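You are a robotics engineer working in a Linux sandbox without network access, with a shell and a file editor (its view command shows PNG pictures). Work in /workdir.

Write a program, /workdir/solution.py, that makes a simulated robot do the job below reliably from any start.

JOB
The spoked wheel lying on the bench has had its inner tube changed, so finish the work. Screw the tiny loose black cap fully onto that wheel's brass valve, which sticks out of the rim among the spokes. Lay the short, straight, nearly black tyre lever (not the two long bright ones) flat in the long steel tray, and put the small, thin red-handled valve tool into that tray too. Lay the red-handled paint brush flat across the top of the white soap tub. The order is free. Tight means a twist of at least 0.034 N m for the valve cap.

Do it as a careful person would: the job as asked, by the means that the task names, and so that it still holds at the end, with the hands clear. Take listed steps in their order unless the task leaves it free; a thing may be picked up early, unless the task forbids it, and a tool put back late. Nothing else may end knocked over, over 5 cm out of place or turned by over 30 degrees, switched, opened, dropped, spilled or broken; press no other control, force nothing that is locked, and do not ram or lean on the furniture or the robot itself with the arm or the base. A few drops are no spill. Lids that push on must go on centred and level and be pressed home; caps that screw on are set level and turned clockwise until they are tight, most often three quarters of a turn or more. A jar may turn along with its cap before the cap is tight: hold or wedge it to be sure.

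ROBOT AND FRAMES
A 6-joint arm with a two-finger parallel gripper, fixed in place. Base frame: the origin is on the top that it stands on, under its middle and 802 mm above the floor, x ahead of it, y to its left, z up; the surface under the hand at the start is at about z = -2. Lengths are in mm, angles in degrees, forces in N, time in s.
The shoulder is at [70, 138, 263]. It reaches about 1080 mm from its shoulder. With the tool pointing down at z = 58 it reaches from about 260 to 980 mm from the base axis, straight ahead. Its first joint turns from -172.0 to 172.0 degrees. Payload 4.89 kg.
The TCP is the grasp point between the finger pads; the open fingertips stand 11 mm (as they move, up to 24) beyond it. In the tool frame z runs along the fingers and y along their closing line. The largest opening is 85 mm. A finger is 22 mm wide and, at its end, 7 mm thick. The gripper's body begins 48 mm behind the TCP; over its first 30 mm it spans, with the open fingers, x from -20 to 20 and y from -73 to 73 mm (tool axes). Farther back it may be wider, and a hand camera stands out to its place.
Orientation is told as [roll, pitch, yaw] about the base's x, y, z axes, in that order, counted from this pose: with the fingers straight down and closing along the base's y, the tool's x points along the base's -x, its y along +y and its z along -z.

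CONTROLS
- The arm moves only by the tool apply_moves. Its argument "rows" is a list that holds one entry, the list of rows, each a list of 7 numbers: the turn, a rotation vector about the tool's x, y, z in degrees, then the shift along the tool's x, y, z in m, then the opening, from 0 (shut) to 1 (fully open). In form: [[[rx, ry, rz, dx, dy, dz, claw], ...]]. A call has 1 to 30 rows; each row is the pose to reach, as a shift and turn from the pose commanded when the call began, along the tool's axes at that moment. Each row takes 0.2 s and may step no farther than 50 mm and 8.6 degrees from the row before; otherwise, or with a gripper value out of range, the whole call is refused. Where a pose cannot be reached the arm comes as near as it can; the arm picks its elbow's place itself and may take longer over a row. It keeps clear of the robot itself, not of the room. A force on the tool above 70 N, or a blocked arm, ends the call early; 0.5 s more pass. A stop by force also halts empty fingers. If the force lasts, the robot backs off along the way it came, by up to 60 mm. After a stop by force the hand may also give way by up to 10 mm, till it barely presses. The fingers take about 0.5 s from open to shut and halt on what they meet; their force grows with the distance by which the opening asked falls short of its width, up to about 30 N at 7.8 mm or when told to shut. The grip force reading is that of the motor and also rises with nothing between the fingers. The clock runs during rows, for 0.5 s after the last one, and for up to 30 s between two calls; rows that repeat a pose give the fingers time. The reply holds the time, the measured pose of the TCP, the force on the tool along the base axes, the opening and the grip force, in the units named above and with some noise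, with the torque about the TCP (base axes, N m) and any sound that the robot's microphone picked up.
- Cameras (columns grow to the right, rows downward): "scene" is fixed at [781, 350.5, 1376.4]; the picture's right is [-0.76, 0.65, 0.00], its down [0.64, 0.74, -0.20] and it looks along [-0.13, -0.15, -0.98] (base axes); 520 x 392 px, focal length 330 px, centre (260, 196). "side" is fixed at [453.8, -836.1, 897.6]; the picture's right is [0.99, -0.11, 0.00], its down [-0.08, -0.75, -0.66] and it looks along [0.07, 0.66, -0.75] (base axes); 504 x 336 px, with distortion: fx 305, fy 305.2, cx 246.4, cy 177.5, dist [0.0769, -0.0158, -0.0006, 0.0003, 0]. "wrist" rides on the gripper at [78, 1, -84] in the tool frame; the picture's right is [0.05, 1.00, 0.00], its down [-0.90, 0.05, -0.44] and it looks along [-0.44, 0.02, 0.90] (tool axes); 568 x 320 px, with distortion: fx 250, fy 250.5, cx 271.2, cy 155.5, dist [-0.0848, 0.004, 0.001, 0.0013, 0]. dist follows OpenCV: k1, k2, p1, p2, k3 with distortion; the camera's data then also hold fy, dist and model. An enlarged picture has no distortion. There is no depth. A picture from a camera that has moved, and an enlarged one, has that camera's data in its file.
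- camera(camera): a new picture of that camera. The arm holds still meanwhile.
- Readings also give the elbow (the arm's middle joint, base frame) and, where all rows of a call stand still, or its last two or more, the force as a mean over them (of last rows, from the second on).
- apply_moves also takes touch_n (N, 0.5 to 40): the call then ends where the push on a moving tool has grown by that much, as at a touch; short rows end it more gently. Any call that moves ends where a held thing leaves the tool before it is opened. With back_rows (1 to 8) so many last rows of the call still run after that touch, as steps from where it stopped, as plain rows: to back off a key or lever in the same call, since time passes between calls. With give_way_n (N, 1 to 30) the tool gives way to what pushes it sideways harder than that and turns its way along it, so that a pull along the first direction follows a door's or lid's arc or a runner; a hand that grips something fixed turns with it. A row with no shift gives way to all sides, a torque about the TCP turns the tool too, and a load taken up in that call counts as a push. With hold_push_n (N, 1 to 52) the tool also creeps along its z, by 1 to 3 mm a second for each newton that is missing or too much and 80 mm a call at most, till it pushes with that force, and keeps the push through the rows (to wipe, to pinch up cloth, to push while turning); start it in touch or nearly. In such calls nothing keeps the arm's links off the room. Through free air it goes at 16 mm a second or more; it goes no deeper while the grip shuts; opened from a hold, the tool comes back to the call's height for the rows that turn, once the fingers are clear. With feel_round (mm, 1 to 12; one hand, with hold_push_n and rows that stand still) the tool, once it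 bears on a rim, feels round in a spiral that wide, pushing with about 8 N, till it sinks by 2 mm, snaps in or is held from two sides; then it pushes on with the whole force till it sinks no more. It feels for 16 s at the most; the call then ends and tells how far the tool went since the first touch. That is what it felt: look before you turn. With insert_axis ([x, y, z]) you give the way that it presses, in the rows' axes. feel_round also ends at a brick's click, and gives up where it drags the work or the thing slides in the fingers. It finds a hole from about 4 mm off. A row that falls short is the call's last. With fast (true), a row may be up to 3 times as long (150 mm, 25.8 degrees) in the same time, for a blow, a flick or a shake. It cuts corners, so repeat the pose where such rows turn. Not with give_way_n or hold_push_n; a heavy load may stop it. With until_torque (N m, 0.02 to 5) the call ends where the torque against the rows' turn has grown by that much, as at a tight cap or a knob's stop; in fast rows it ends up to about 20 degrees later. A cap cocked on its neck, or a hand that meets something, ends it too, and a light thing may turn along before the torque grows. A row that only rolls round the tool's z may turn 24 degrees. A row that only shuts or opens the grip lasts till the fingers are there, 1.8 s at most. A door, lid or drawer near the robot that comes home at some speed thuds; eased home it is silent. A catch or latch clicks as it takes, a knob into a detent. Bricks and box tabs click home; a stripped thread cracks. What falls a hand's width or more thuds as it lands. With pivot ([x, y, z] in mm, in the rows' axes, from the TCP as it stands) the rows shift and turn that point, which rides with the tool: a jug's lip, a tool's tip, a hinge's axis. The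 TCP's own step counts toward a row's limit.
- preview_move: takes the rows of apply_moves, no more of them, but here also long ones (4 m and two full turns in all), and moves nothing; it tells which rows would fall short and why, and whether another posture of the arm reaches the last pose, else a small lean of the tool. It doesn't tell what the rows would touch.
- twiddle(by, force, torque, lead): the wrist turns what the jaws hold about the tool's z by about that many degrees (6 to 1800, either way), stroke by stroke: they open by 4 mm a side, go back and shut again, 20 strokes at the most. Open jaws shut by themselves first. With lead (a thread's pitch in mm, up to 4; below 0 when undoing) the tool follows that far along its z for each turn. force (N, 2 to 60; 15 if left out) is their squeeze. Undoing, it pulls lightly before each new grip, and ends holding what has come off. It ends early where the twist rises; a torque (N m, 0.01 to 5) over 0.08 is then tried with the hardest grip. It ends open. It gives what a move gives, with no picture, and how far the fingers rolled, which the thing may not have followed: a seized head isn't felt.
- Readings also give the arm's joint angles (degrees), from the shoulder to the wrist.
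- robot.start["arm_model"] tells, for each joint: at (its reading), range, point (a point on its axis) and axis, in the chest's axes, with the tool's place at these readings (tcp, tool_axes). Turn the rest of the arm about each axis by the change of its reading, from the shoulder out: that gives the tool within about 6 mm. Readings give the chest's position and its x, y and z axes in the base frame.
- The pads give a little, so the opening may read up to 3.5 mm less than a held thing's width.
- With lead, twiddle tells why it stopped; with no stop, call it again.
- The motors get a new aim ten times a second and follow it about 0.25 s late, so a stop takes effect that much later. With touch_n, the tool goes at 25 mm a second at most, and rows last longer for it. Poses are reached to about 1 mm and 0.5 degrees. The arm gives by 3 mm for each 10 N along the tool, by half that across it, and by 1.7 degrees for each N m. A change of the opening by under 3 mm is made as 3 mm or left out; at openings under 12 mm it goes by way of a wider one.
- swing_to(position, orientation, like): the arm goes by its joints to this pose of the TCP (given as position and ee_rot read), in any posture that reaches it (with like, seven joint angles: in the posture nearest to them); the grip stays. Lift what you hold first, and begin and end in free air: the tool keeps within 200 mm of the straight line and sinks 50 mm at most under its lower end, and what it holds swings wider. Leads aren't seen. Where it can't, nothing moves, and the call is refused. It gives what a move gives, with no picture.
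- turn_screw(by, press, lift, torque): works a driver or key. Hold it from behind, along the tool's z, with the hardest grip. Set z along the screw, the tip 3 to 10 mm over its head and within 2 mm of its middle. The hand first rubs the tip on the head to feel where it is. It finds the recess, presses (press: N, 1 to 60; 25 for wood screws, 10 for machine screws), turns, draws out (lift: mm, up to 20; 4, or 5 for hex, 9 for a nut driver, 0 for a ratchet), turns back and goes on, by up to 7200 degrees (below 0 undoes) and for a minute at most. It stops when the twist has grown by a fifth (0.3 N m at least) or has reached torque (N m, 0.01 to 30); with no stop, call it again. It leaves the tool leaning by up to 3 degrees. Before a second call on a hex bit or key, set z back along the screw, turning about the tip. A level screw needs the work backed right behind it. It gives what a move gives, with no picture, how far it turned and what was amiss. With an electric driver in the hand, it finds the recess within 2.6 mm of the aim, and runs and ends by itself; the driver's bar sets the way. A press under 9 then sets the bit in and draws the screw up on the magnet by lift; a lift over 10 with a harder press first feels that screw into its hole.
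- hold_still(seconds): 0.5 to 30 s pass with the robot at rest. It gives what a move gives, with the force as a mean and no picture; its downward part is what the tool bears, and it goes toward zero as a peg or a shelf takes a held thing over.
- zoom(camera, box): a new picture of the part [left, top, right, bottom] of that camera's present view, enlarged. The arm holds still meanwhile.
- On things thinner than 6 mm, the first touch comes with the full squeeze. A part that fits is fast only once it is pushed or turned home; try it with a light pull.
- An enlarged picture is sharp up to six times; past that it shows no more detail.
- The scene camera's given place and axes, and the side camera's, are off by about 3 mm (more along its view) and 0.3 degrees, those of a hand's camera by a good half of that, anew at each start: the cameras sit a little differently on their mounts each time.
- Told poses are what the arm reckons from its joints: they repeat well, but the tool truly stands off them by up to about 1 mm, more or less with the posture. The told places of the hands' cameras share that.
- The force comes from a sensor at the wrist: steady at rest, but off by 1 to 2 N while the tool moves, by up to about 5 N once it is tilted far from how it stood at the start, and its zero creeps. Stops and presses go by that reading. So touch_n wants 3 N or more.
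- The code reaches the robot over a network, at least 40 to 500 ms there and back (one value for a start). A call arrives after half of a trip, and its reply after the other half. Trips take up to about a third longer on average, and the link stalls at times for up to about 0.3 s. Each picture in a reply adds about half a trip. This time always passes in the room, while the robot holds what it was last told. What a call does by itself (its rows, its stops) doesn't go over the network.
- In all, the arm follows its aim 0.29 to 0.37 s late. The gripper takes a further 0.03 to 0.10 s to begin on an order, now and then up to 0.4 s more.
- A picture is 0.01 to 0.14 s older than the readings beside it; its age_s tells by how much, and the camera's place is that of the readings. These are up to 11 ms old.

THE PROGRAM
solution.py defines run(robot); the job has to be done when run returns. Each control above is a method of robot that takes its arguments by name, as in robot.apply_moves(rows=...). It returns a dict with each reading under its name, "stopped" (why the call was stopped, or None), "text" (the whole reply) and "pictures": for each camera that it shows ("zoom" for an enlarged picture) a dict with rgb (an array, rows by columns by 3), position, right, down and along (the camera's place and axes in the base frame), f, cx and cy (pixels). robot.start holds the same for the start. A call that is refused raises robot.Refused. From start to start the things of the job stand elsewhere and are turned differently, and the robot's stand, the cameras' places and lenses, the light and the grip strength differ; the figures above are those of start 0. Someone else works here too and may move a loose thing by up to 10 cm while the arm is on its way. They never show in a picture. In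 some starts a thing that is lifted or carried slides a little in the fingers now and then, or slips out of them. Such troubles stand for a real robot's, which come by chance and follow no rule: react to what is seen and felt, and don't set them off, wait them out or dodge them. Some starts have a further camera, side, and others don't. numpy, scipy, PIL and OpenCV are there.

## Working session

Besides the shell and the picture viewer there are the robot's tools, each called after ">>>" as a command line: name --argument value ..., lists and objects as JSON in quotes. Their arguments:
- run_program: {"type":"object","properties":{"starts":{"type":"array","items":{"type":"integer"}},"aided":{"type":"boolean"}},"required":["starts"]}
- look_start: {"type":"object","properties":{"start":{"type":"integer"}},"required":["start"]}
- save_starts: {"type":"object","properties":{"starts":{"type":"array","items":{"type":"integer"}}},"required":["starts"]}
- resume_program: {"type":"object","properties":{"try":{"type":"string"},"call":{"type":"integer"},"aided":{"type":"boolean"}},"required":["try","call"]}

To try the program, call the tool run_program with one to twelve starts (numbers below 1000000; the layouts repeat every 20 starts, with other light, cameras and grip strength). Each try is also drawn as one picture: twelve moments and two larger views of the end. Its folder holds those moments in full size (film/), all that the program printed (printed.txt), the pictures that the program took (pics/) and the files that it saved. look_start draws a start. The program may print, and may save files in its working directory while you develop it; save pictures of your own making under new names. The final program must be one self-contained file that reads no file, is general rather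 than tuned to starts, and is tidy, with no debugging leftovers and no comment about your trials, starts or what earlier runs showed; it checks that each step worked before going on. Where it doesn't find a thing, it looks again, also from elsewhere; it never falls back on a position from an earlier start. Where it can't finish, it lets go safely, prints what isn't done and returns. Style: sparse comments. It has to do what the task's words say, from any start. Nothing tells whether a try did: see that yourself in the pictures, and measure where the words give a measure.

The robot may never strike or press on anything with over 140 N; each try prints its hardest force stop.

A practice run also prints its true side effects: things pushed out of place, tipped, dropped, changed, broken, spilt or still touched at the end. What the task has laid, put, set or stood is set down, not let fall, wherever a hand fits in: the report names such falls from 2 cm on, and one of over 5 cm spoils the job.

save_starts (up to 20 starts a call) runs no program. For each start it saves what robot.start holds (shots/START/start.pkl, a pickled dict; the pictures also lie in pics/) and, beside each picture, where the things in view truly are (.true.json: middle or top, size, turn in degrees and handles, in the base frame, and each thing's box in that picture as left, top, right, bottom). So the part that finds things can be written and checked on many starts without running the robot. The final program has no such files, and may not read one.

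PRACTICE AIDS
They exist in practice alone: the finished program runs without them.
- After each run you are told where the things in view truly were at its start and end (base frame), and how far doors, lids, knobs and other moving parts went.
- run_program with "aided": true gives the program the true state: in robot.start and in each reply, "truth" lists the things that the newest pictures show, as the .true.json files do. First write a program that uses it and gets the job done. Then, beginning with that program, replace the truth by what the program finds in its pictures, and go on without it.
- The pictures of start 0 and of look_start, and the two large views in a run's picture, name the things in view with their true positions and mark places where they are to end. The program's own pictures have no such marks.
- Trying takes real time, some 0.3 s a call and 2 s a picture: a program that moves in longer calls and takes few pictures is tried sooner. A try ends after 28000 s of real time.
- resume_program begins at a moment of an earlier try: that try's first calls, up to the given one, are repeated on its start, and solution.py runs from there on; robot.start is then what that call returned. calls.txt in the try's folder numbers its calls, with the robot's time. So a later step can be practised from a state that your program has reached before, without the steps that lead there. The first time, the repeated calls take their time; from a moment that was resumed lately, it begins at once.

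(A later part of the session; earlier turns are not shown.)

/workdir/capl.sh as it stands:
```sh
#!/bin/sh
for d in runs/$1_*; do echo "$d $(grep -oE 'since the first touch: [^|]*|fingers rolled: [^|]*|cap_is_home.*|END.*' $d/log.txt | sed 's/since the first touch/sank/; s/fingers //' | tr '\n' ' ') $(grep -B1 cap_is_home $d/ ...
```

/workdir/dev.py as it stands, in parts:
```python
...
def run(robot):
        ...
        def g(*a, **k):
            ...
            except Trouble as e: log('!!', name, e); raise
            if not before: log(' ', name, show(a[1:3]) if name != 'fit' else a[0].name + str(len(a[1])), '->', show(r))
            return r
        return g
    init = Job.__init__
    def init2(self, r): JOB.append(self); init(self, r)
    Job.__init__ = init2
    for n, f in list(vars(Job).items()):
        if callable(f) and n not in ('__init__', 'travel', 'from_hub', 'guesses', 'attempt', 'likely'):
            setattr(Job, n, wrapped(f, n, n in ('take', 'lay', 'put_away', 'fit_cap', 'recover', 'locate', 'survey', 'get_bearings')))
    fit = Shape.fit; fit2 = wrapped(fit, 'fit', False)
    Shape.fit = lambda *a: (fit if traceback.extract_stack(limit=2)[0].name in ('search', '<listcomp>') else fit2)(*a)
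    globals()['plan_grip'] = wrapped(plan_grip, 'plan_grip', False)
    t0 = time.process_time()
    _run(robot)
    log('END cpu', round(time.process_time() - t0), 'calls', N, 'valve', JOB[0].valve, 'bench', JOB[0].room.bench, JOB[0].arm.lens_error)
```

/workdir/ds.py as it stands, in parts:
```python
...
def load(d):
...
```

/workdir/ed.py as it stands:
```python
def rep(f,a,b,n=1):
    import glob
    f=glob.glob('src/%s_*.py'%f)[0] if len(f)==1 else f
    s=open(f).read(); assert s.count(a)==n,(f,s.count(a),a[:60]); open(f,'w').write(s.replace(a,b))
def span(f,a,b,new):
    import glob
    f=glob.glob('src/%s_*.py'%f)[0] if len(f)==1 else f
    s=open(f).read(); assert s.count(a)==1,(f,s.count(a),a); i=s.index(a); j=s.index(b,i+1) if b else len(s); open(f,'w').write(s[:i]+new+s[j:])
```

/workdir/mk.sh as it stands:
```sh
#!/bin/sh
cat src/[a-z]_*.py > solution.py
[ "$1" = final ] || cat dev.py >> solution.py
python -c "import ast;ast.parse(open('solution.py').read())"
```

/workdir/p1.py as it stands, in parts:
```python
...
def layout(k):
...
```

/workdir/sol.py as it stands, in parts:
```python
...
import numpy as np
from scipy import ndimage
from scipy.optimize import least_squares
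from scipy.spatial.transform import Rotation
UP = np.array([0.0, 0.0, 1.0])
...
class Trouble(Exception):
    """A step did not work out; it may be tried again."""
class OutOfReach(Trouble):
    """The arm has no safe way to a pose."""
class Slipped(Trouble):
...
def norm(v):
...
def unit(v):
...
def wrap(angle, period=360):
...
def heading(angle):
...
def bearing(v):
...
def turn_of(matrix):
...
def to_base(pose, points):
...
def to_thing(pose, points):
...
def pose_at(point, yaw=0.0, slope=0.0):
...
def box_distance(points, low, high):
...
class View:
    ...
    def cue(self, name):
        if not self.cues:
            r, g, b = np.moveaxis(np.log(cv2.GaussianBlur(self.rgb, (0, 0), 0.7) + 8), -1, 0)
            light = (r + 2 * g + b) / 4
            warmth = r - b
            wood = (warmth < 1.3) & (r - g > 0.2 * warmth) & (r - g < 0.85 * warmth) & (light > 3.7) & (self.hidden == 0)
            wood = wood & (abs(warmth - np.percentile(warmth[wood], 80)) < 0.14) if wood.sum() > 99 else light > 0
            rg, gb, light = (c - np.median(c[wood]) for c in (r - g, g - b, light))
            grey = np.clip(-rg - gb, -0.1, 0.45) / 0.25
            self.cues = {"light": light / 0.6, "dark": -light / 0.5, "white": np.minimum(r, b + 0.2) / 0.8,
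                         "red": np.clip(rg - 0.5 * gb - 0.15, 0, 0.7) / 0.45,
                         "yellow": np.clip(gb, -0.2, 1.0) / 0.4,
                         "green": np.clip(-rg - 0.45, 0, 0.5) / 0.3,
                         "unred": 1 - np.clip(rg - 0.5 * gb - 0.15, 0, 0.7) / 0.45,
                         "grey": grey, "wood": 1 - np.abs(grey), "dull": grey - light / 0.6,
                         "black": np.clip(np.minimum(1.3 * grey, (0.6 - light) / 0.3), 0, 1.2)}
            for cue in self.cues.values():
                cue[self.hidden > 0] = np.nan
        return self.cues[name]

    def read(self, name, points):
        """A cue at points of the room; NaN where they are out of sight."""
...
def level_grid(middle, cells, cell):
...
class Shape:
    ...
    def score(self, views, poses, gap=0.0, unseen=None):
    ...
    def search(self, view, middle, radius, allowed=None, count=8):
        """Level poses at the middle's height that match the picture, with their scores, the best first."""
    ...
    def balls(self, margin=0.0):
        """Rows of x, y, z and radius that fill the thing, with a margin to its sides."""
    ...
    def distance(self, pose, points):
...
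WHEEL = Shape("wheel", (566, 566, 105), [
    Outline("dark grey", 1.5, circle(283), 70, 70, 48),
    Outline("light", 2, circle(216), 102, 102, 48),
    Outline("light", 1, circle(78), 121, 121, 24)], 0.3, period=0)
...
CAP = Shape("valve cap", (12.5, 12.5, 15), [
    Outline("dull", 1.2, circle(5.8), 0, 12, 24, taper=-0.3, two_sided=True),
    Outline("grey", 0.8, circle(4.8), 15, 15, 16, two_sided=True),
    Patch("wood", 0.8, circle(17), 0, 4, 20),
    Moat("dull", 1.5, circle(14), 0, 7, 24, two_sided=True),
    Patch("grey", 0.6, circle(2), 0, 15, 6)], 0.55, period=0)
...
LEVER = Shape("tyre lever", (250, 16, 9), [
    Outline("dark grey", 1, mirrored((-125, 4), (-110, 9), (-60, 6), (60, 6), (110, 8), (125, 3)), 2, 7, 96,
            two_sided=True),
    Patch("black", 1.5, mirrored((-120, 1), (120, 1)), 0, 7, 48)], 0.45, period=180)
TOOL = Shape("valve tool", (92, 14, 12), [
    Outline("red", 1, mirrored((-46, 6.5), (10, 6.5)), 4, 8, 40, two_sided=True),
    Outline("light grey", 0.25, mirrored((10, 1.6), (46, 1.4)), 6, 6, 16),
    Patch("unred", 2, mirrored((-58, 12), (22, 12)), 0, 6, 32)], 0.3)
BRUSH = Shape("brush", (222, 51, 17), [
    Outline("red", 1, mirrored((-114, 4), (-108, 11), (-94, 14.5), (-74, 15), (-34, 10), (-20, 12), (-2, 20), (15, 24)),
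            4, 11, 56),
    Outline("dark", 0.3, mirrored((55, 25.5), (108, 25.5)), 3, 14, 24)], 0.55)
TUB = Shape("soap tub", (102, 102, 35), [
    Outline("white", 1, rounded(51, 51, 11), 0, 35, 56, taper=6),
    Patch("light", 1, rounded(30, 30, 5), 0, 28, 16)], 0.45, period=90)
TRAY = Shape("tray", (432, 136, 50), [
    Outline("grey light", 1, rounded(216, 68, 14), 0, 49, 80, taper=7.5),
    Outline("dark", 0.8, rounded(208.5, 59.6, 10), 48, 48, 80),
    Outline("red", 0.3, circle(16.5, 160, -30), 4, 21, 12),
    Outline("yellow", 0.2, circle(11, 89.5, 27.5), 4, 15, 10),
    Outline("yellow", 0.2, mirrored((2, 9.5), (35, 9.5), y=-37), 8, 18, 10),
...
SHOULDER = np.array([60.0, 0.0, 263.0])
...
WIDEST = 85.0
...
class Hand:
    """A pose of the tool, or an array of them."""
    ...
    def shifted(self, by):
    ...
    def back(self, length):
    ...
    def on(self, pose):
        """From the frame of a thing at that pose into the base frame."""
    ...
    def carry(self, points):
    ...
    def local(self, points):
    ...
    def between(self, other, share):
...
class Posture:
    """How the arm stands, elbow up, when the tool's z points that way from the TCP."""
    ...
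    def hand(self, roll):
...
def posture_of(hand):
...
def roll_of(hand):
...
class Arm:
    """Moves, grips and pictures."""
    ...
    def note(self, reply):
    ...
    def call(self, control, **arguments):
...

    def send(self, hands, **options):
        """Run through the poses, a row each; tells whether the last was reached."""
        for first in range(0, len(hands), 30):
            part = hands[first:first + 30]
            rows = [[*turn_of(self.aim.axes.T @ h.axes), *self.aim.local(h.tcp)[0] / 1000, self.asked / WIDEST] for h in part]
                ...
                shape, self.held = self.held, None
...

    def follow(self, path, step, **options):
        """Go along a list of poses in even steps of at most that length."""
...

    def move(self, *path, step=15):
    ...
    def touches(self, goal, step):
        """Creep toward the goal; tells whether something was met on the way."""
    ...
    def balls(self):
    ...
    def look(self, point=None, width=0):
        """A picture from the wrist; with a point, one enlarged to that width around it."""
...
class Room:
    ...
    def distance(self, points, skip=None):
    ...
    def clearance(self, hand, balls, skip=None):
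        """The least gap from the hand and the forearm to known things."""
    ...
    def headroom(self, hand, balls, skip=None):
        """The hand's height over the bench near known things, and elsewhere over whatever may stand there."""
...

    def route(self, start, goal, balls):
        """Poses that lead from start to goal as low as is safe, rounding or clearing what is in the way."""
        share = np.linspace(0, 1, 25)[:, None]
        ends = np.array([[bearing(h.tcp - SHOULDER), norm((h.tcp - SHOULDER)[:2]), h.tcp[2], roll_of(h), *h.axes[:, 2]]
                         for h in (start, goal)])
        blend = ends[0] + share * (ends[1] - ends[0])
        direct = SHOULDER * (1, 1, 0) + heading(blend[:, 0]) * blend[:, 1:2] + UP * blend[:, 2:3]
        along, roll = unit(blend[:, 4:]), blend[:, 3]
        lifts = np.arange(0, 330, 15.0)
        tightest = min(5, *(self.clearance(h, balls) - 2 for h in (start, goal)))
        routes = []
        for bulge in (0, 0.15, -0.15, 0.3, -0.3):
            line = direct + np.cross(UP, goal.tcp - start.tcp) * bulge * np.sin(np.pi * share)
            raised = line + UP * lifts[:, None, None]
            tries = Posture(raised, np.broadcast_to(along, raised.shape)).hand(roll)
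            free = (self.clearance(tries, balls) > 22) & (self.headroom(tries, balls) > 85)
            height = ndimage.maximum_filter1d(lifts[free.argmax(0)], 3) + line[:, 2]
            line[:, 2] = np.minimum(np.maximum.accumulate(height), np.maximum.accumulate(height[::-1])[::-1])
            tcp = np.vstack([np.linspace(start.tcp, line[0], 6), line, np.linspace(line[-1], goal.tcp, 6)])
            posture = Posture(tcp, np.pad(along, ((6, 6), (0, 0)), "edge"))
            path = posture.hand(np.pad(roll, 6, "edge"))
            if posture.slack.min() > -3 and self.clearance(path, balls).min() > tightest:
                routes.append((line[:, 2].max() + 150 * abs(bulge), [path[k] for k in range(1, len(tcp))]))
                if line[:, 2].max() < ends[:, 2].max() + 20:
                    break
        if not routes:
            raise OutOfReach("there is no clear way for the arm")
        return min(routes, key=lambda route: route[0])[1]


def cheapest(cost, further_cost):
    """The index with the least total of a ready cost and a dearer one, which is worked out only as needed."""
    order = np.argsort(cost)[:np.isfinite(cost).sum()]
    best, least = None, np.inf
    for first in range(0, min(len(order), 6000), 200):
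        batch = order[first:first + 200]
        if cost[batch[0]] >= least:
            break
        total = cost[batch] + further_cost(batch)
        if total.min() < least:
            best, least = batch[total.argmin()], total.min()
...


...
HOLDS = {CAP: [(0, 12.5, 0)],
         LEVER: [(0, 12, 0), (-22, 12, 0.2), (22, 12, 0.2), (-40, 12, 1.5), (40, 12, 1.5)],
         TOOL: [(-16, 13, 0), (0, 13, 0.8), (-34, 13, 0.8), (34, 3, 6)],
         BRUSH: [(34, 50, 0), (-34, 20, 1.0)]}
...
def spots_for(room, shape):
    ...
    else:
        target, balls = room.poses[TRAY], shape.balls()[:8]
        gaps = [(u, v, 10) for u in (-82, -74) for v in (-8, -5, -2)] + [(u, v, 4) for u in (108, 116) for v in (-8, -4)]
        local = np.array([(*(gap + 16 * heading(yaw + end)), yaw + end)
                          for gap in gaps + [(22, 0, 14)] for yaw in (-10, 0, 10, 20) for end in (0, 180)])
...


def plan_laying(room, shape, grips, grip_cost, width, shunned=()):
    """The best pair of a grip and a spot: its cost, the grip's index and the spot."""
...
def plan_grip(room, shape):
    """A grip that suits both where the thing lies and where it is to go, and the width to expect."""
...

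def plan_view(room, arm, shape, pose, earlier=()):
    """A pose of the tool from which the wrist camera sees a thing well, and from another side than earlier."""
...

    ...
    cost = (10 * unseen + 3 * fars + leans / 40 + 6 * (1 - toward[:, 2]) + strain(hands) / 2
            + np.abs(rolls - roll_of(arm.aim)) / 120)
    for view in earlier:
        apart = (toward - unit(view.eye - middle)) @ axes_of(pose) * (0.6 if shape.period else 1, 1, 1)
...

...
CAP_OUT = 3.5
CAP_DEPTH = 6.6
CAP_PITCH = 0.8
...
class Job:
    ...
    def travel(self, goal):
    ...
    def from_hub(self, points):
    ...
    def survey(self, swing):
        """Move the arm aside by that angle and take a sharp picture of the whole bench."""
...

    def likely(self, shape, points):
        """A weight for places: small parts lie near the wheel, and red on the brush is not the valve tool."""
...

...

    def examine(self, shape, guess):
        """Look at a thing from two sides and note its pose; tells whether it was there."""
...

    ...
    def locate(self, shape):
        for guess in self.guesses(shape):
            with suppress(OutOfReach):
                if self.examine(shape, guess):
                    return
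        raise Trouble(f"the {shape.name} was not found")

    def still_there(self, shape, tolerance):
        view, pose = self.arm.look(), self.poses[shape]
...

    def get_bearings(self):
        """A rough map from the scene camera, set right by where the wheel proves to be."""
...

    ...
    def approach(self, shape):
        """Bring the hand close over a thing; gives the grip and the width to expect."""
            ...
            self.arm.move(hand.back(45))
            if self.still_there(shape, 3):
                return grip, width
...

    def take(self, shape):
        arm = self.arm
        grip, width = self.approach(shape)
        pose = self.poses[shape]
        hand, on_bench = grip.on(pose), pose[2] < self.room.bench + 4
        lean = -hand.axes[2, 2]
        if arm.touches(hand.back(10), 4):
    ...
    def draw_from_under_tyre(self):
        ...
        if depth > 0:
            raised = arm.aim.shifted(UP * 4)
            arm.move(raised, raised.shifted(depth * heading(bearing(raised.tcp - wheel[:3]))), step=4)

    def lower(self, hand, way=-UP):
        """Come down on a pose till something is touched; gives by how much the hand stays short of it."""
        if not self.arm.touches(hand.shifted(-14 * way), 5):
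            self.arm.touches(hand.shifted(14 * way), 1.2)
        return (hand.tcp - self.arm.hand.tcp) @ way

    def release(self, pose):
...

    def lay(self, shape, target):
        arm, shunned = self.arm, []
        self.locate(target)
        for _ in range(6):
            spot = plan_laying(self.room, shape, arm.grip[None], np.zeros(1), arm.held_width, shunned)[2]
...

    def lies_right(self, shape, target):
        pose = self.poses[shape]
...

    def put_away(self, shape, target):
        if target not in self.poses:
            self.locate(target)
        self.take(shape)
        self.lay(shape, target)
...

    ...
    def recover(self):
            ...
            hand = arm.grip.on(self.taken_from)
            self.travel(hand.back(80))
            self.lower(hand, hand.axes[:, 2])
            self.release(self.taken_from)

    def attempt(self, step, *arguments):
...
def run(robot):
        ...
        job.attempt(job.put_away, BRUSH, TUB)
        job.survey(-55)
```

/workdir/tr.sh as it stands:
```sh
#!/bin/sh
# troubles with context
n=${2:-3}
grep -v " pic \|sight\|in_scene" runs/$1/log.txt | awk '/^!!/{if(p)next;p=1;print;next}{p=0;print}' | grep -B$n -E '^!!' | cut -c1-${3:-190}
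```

View /workdir/pics/a.png

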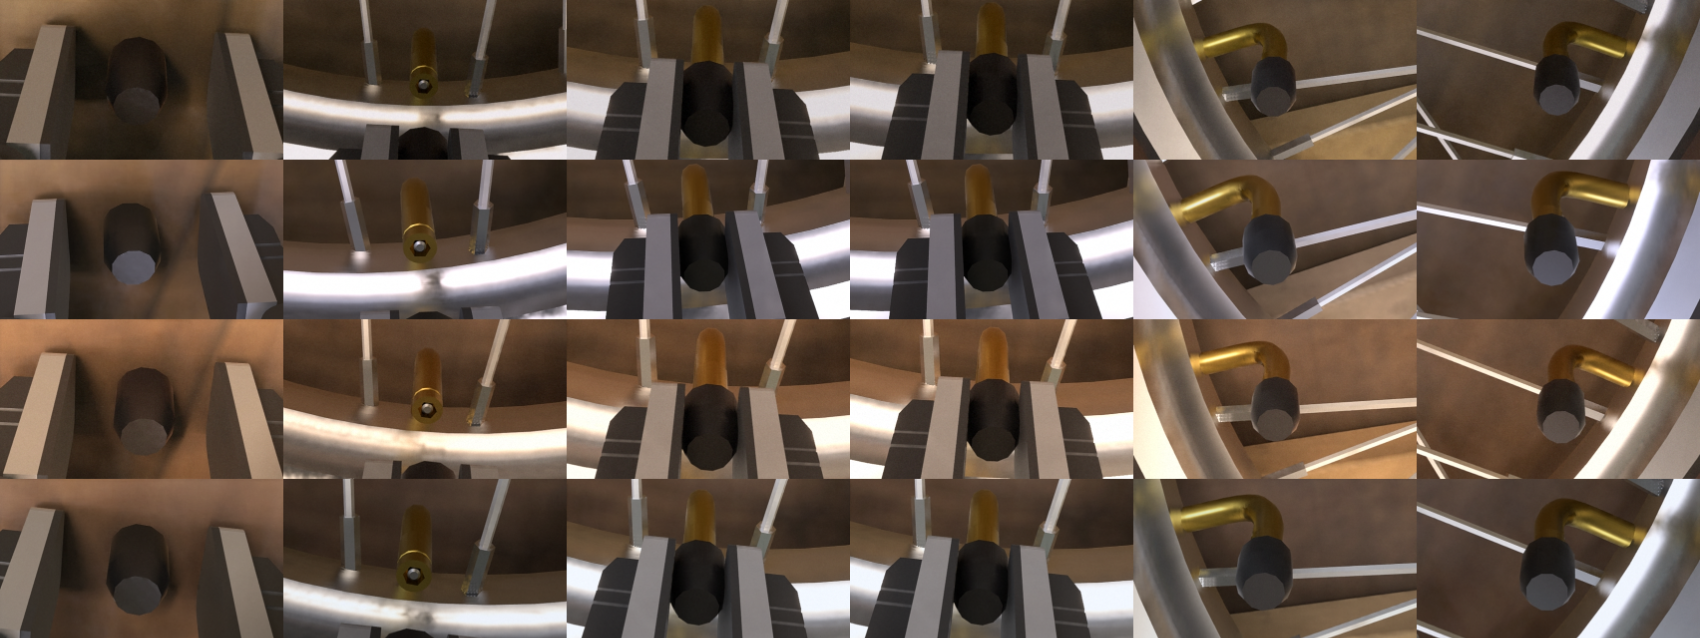

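```bash
cd /workdir && cat > e1.py <<'E'
from ed import *
span('e','    def route(','def cheapest(','''    def route(self, start, goal, balls):
        """Poses that lead from start to goal, as low and as directly as is safe."""
        ends = [[bearing(h.tcp - SHOULDER), norm((h.tcp - SHOULDER)[:2]), h.tcp[2], roll_of(h), *h.axes[:, 2]]
                for h in (start, goal)]
        blend = np.linspace(*ends, 25)[:, None, None, None]
        direct = SHOULDER * (1, 1, 0) + heading(blend[..., 0]) * blend[..., 1:2] + UP * blend[..., 2:3]
        tightest = min(8, *(self.clearance(h, balls) - 2 for h in (start, goal)))
        least_slack = min(2, *(posture_of(h).slack - 2 for h in (start, goal)))
        for wide in (0, 3):
            aside = np.arange(-wide, wide + 1) * 35.0
            tcp = direct + np.stack(np.meshgrid(aside, aside, np.arange(-4, 13) * 20.0, indexing="ij"), -1)
            posture = Posture(tcp, np.broadcast_to(unit(blend[..., 4:]), tcp.shape))
            hands = posture.hand(blend[..., 3])
            gap = self.clearance(hands, balls)
            risk = (np.maximum(30 - gap, 0) ** 2 + np.maximum(95 - self.headroom(hands, balls), 0) ** 2 / 4
                    + np.maximum(10 - posture.slack, 0) ** 2)
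            toll = np.where((gap > tightest) & (posture.slack > least_slack), risk + np.abs(tcp[..., 2]) / 12, np.inf)
            cells = cheapest_way(toll, (0, wide, wide, 4), (24, wide, wide, 4))
            if cells and (wide or max(risk[cell] for cell in cells) < 150 + max(risk[cells[0]], risk[cells[-1]])):
                return [hands[cell] for cell in cells[1:]]
        raise OutOfReach("there is no clear way for the arm")


def cheapest_way(toll, start, goal):
    """The chain of neighbouring cells from start to goal with the least toll, or None."""
    steps = np.array(list(itertools.product((1, 0), *[(-1, 0, 1)[-2:][:1] if n == 1 else (-1, 0, 1) for n in toll.shape[1:]])))
    cells = np.argwhere(np.isfinite(toll))
    number = np.full(np.add(toll.shape, 1), -1)
    number[tuple(cells.T)] = np.arange(len(cells))
    onward = number[tuple((cells[:, None] + steps).T)].T
    source, step = np.nonzero(onward >= 0)
    graph = sparse.csr_matrix((toll[tuple(cells[source].T)] + 10 * norm(steps)[step], (source, onward[source, step])))
    total, before = sparse.csgraph.dijkstra(graph, indices=number[start], return_predecessors=True)
    if np.isinf(total[number[goal]]):
        return None
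    chain = [number[goal]]
    while chain[-1] != number[start]:
        chain.append(before[chain[-1]])
    return [tuple(cell) for cell in cells[chain[::-1]]]


''')
rep('e','(-1, 0, 1)[-2:][:1] if n == 1 else (-1, 0, 1)','(-1, 0, 1) if n > 1 else (0,)')
rep('a','from scipy import ndimage\n','from scipy import ndimage, sparse\n')
rep('e','''        target, balls = room.poses[TRAY], shape.balls()[:8]
''','''        target, balls = room.poses[TRAY], shape.balls()
        balls[balls[:, 0] > 12, 3] = 2
''')
rep('e','for u in (-82, -74)','for u in (-82, -74, -66)')
rep('b','''"wood": 1 - np.abs(grey),''','''"wood": 1 - np.maximum(grey, (rg + gb) / 0.7),''')
span('d','    def send(','    def follow(','''    def rows(self, hands, **options):
        """Run through the poses, a row each; tells whether the call ran to its end."""
        rows = [[*turn_of(self.aim.axes.T @ h.axes), *self.aim.local(h.tcp)[0] / 1000, self.asked / WIDEST] for h in hands]
        stopped = self.note(self.call("apply_moves", rows=[np.array(rows).tolist()], **options))["stopped"]
        if self.held and ("left the tool" in str(stopped) or self.opening < min(self.held_width - 5, 6)):
            shape, self.held, self.aim = self.held, None, self.hand
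            raise Slipped(shape)
        return not stopped

    def is_at(self, hand):
        return norm(self.hand.tcp - hand.tcp) < 3 and norm(turn_of(self.hand.axes.T @ hand.axes)) < 2

    def send(self, hands, **options):
        """Run through any number of poses; tells whether the last was reached."""
        for first in range(0, len(hands), 30):
            part = hands[first:first + 30]
            free = self.rows(part, **options)
            if free and not self.is_at(part[-1]):
                self.rows([self.aim] * 2)
            there = free and self.is_at(part[-1])
            self.aim = part[-1].between(self.hand, 0.3 if there else 1.0)
            if not there:
                return False
        return True

''')
span('f','    def likely(','    def examine(','''    def on_bare_bench(self, shape, view, pose):
        """Tells a thing from a strip of something wider, unless it lies on the wheel, the tray or the tub."""
        if any(s in self.poses and s.distance(self.poses[s], pose[:3]) < 20 for s in (TRAY, TUB)):
            return True
        length, width, _ = shape.size
        sides = to_base(pose, [[(u, side * (width / 2 + 6), 4) for u in np.linspace(-0.5, 0.2, 12) * length] for side in (-1, 1)])
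        return (~(view.read("wood", sides) < 0.3) | (self.from_hub(sides) < 300)).mean(1).min() > 0.3

    def matches(self, shape, view, middle, radius, allowed=None, count=5):
        return [(score, pose) for score, pose in shape.search(view, middle, radius, allowed, count)
                if shape not in (LEVER, TOOL) or self.on_bare_bench(shape, view, pose)]

    def in_scene(self, shape):
        """Scores and poses of what may be that thing in the scene camera's picture, the likeliest first."""
        middle = np.array([550, 100, self.room.bench])
        if shape not in HOLDS:
            return shape.search(self.scene, middle, 750)[:2]

        def likely(points):
            in_reach = (abs(norm(points[..., :2]) - 720) < 480) & (abs(bearing(points - SHOULDER) - 20) < 100)
            return in_reach * np.clip(1.2 - self.from_hub(points) / 1000, 0.9 if shape is BRUSH else 0.55, 1)

        found = (self.matches(shape, self.scene, middle, 700, lambda p: (self.from_hub(p) > 240) * likely(p), 12)
                 + self.matches(shape, self.scene, self.poses[WHEEL][:3] + UP * 106, 300, lambda p: self.from_hub(p) < 270))
        return sorted(found, key=lambda match: -match[0] * likely(match[1][:3]))[:3]

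    def sight(self, shape, view, guess):
        """The pose of a thing near the guess in one picture, or None."""
        heights = [guess[2]] + ([self.room.bench + h for h in (0, 35, 70, 105)] if shape in HOLDS else [])
        best = shape.least_score, None
        for height in heights:
            best = max([best, *self.matches(shape, view, np.array([*guess[:2], height]), 135)], key=lambda match: match[0])
            if best[0] > shape.least_score + 0.15:
                break
        return best[1]

''')
rep('f','''        arm = self.arm
        grip, width = self.approach(shape)
''','''        arm = self.arm
        if arm.held:
            raise Trouble(f"the {arm.held.name} is still in the hand")
        grip, width = self.approach(shape)
''')
rep('f','''            self.travel(hand.back(80))
            self.lower(hand, hand.axes[:, 2])
            self.release(self.taken_from)
''','''            with suppress(OutOfReach):
                self.travel(hand.shifted(UP * 70))
            arm.touches(arm.aim.shifted(UP * (self.room.bench - arm.aim.tcp[2])), 2.5)
            self.release(self.taken_from)
''')
rep('f','''    def lower(self, hand, way=-UP):''','''    def lower(self, hand):''')
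rep('f','''        if not self.arm.touches(hand.shifted(-14 * way), 5):
            self.arm.touches(hand.shifted(14 * way), 1.2)
        return (hand.tcp - self.arm.hand.tcp) @ way
''','''        if not self.arm.touches(hand.shifted(UP * 14), 5):
            self.arm.touches(hand.shifted(UP * -14), 1.2)
        return self.arm.hand.tcp[2] - hand.tcp[2]
''')
rep('f','''            raised = arm.aim.shifted(UP * 4)
            arm.move(raised, raised.shifted(depth * heading(bearing(raised.tcp - wheel[:3]))), step=4)
''','''            outward = depth * heading(bearing(arm.aim.tcp - wheel[:3]))
            self.taken_from[:3] += outward
            arm.move(arm.aim.shifted(UP * 4), arm.aim.shifted(UP * 4 + outward), step=4)
''')
rep('f','CAP_DEPTH = 6.6','CAP_DEPTH = 5.8')
rep('f','        job.survey(-55)\n','        job.attempt(job.survey, -55)\n')
rep('dev.py',"'likely')","'matches', 'on_bare_bench')")
E
python e1.py; ./mk.sh; cat > p2.py <<'E'
from p1 import *
class Rob:
    def __init__(s,k): s.start=pickle.load(open(f'shots/{k}/start.pkl','rb'))
def things(k):
    th={}
    for f in glob.glob(f'shots/{k}/pics/*.true.json'):
        for t in json.load(open(f))['things']:
            if 'size' in t and 'centre' in t and 'foot_top_z' in t and any(w in t['name'] for w in ('charger','battery','inflator','oil','board','sponge')): th[t['name']+str(t['centre'])]=t
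    return list(th.values())
for k in range(int(sys.argv[1]),20,2):
    room=layout(k); arm=Arm(Rob(k)); o='%2d'%k; TH=things(k); worst=[999,'']; t0=time.time(); n=0
    def go(h,tag):
        global o,n
        n+=1
        try: p=room.route(arm.aim,h,arm.balls())
        except Trouble as e: o+=' NOWAY:'+tag; arm.aim=arm.hand=h; return
        p=[arm.aim]+p; q=[a.between(b,s) for a,b in zip(p,p[1:]) for s in (.5,1)]; H=Hand(np.array([x.tcp for x in q]),np.array([x.axes for x in q])); b=arm.balls()
        c=room.clearance(H,b); 
        if c.min()<min(15,c[0]-3,c[-1]-3): o+=' tight:%s%.0f'%(tag,c.min())
        P=H.carry(b[:,:3])
        for t in TH:
            d=(box_distance(to_thing(pose_at(t['centre'],t['yaw']),P),-np.array(t['size'])/2,np.array(t['size'])/2)-b[:,3]).min()
            if d<worst[0]: worst[:]=d,t['name']+' '+tag
        if arm.held and tag[0] in 'LV': o+=' %s z%.0f'%(tag,H.tcp[:,2].max())
        arm.aim=arm.hand=h
    def exam(sh,tag):
        global o
        views=[]
        for i in range(2):
            try: h=plan_view(room,arm,sh,room.poses[sh],views)
            except Trouble: o+=' NOVIEW:'+sh.name; return
            go(h,tag+sh.name[-4:]); v=type('V',(),{})(); v.eye=h.carry(arm.lens.eye[None])[0]; views.append(v)
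    for sh,tg in ((LEVER,TRAY),(CAP,None),(TOOL,TRAY),(BRUSH,TUB)):
        if sh not in room.poses or (tg and tg not in room.poses): continue
        arm.opening=arm.asked=85; exam(sh,'v'); g,w=plan_grip(room,sh); h=g.on(room.poses[sh]); go(h.back(110),'g'+sh.name[-4:])
        arm.aim=arm.hand=h.back(80); arm.opening=arm.asked=w; del room.poses[sh]
        if not tg: continue
        arm.held,arm.grip=sh,g; exam(tg,'V'); spot=plan_laying(room,sh,g[None],np.zeros(1),w)[2]; go(g.on(spot).shifted(UP*80),'L'+sh.name[-4:]); arm.held=None; room.poses[sh]=spot
        if sh is TOOL: o+=' %s'%to_thing(room.poses[TRAY],spot[:3]).round()
        arm.opening=arm.asked=85; exam(sh,'c')
    print(o,'| near %.0f %s'%tuple(worst),'%.2fs/route'%((time.time()-t0)/n))
E
(python p2.py 0 & python p2.py 1; wait) 2>&1| sort -n | sed 's/Vtray//g; s/V tub//g' | cut -c1-250
```

```text
 0  z269  z268 Lever z255  z263  z200 Ltool z189 [-66.  -2.  10.]  z246  z294 Lrush z308 | near 999  0.06s/route
 1  z329  z318 Lever z277  z214  z291 Ltool z277 [-98.  -2.  10.]  z248  z211 Lrush z194 | near 999  0.07s/route
 2  z334  z323 Lever z286  z299  z287 Ltool z205 [-98.   1.  10.]  z262  z249 Lrush z237 | near 999  0.07s/route
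 3  z217  z239 Lever z226  z248  z239 Ltool z226 [-82.  -5.  10.]  z307  z269 Lrush z207 | near 999  0.07s/route
 4  z217  z237 Lever z225  z188  z216 Ltool z204 [38. -3. 14.]  z254  z306 Lrush z254 | near 999  0.07s/route
 5  z219  z258 Lever z245  z218  z207 Ltool z178 [-66.  -2.  10.]  z257  z230 Lrush z234 | near 999  0.07s/route
 6  z331  z319 Lever z213  z246  z215 Ltool z203 [-98.  -2.  10.]  z240  z227 Lrush z238 | near 999  0.07s/route
 7  z271  z260 Lever z202  z186  z203 Ltool z192 [-98.  -2.  10.]  z258  z246 Lrush z234 | near 38 battery pack Lrush 0.07s/route
 8  z220  z215 Lever z203  z212  z223 Ltool z211 [38. -3. 14.]  z241  z250 Lrush z240 | near 45 battery pack Lrush 0.08s/route
 9  z333  z323 Lever z281  z265  z207 Ltool z195 [-66.  -2.  10.]  z244  z244 Lrush z242 | near 999  0.06s/route
10  z240  z226 Lever z214  z240  z223 Ltool z211 [-66.  -2.  10.]  z247  z240 Lrush z140 | near 999  0.07s/route
11  z221  z338 Lever z324  z250  z209 Ltool z134 [-82.  -2.  10.]  z282  z261 Lrush z250 | near 999  0.07s/route
12  z218  z358 Lever z343  z193  z218 Ltool z206 [-66.  -2.  10.]  z260  z260 Lrush z230 | near 88 battery pack crush 0.08s/route
13  z221  z260 Lever z247  z221  z260 Ltool z247 [100.  -8.   4.]  z243  z302 Lrush z299 | near 999  0.08s/route
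14  z222  z225 Lever z212  z220  z208 Ltool z150 [-82.  -2.  10.]  z256  z260 Lrush z245 | near 999  0.07s/route
15  z255  z244 Lever z204  z193  z212 Ltool z200 [38.  0. 14.]  z240  z287 Lrush z237 | near 999  0.07s/route
16  z337  z327 Lever z289  z202  z191 Ltool z153 [-98.  -2.  10.]  z256  z236 Lrush z247 | near 112 battery pack  0.07s/route
17  z210  z200 Lever z170  z210  z200 Ltool z179 [38. -3. 14.]  z239  z226 Lrush z240 | near 999  0.08s/route
18  z243  z263 Lever z250  z247  z269 Ltool z256 [-66.  -2.  10.]  z241  z293 Lrush z286 | near 999  0.06s/route
19  z220  z335 Lever z320  z191  z220 Ltool z207 [-66.  -2.  10.]  z309  z244 Lrush z241 | near 81 battery pack crush 0.07s/route
```

```bash
cd /workdir && cat > e1.py <<'E'
from ed import *
rep('e','def plan_view(room, arm, shape, pose, earlier=()):','def plan_view(room, arm, shape, pose, earlier=(), near=None):')
rep('e','''            + np.abs(rolls - roll_of(arm.aim)) / 120)
''','''            + np.abs(rolls - roll_of(near or arm.aim)) / 120)
    if near:
        cost += norm(hands.tcp - near.tcp) / 50
''')
span('f','    def still_there(','    def get_bearings(','''    def still_there(self, shape):
        nearby = self.poses[shape] + np.pad(level_grid(np.zeros(3), 4, 0.75).reshape(-1, 3), ((0, 0), (0, 2)))
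        return shape.score([self.arm.look()], nearby).max() > 0.7 * shape.least_score

    def has_stayed(self, target, near):
        """A look at the tray or the tub from close by the way down to it."""
        pose = self.poses[target]
        self.travel(plan_view(self.room, self.arm, target, pose, near=near))
        now = self.sight(target, self.arm.look(), pose)
        return now is not None and norm((now - pose)[:2]) < 10 and abs(wrap(now[3] - pose[3], target.period)) < 5

''')
rep('f','self.still_there(shape, 3)','self.still_there(shape)')
span('f','    def lay(','    def lies_right(','''    def best_spot(self, shunned):
        arm = self.arm
        spot = plan_laying(self.room, arm.held, arm.grip[None], np.zeros(1), arm.held_width, shunned)[2]
        if spot is None:
            raise Trouble(f"the place for the {arm.held.name} is out of reach with this grip")
        return spot, arm.grip.on(spot)

    def lay(self, shape, target):
        shunned = []
        for _ in range(5):
            if not self.has_stayed(target, self.best_spot(shunned)[1].shifted(UP * 80)):
                self.locate(target)
            spot, hand = self.best_spot(shunned)
            self.travel(hand.shifted(UP * 80))
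            if -12 < self.lower(hand) < (12 if target is TRAY else 7) + 2 * len(shunned):
                return self.release(spot)
            shunned.append(spot)
            self.arm.move(hand.shifted(UP * 80))
        raise Trouble(f"the {shape.name} found no rest at the {target.name}")

''')
rep('f','''        if target not in self.poses:
            self.locate(target)
''','''        self.locate(target)
''')
E
python e1.py; ./mk.sh
```

```text
(no output)
```

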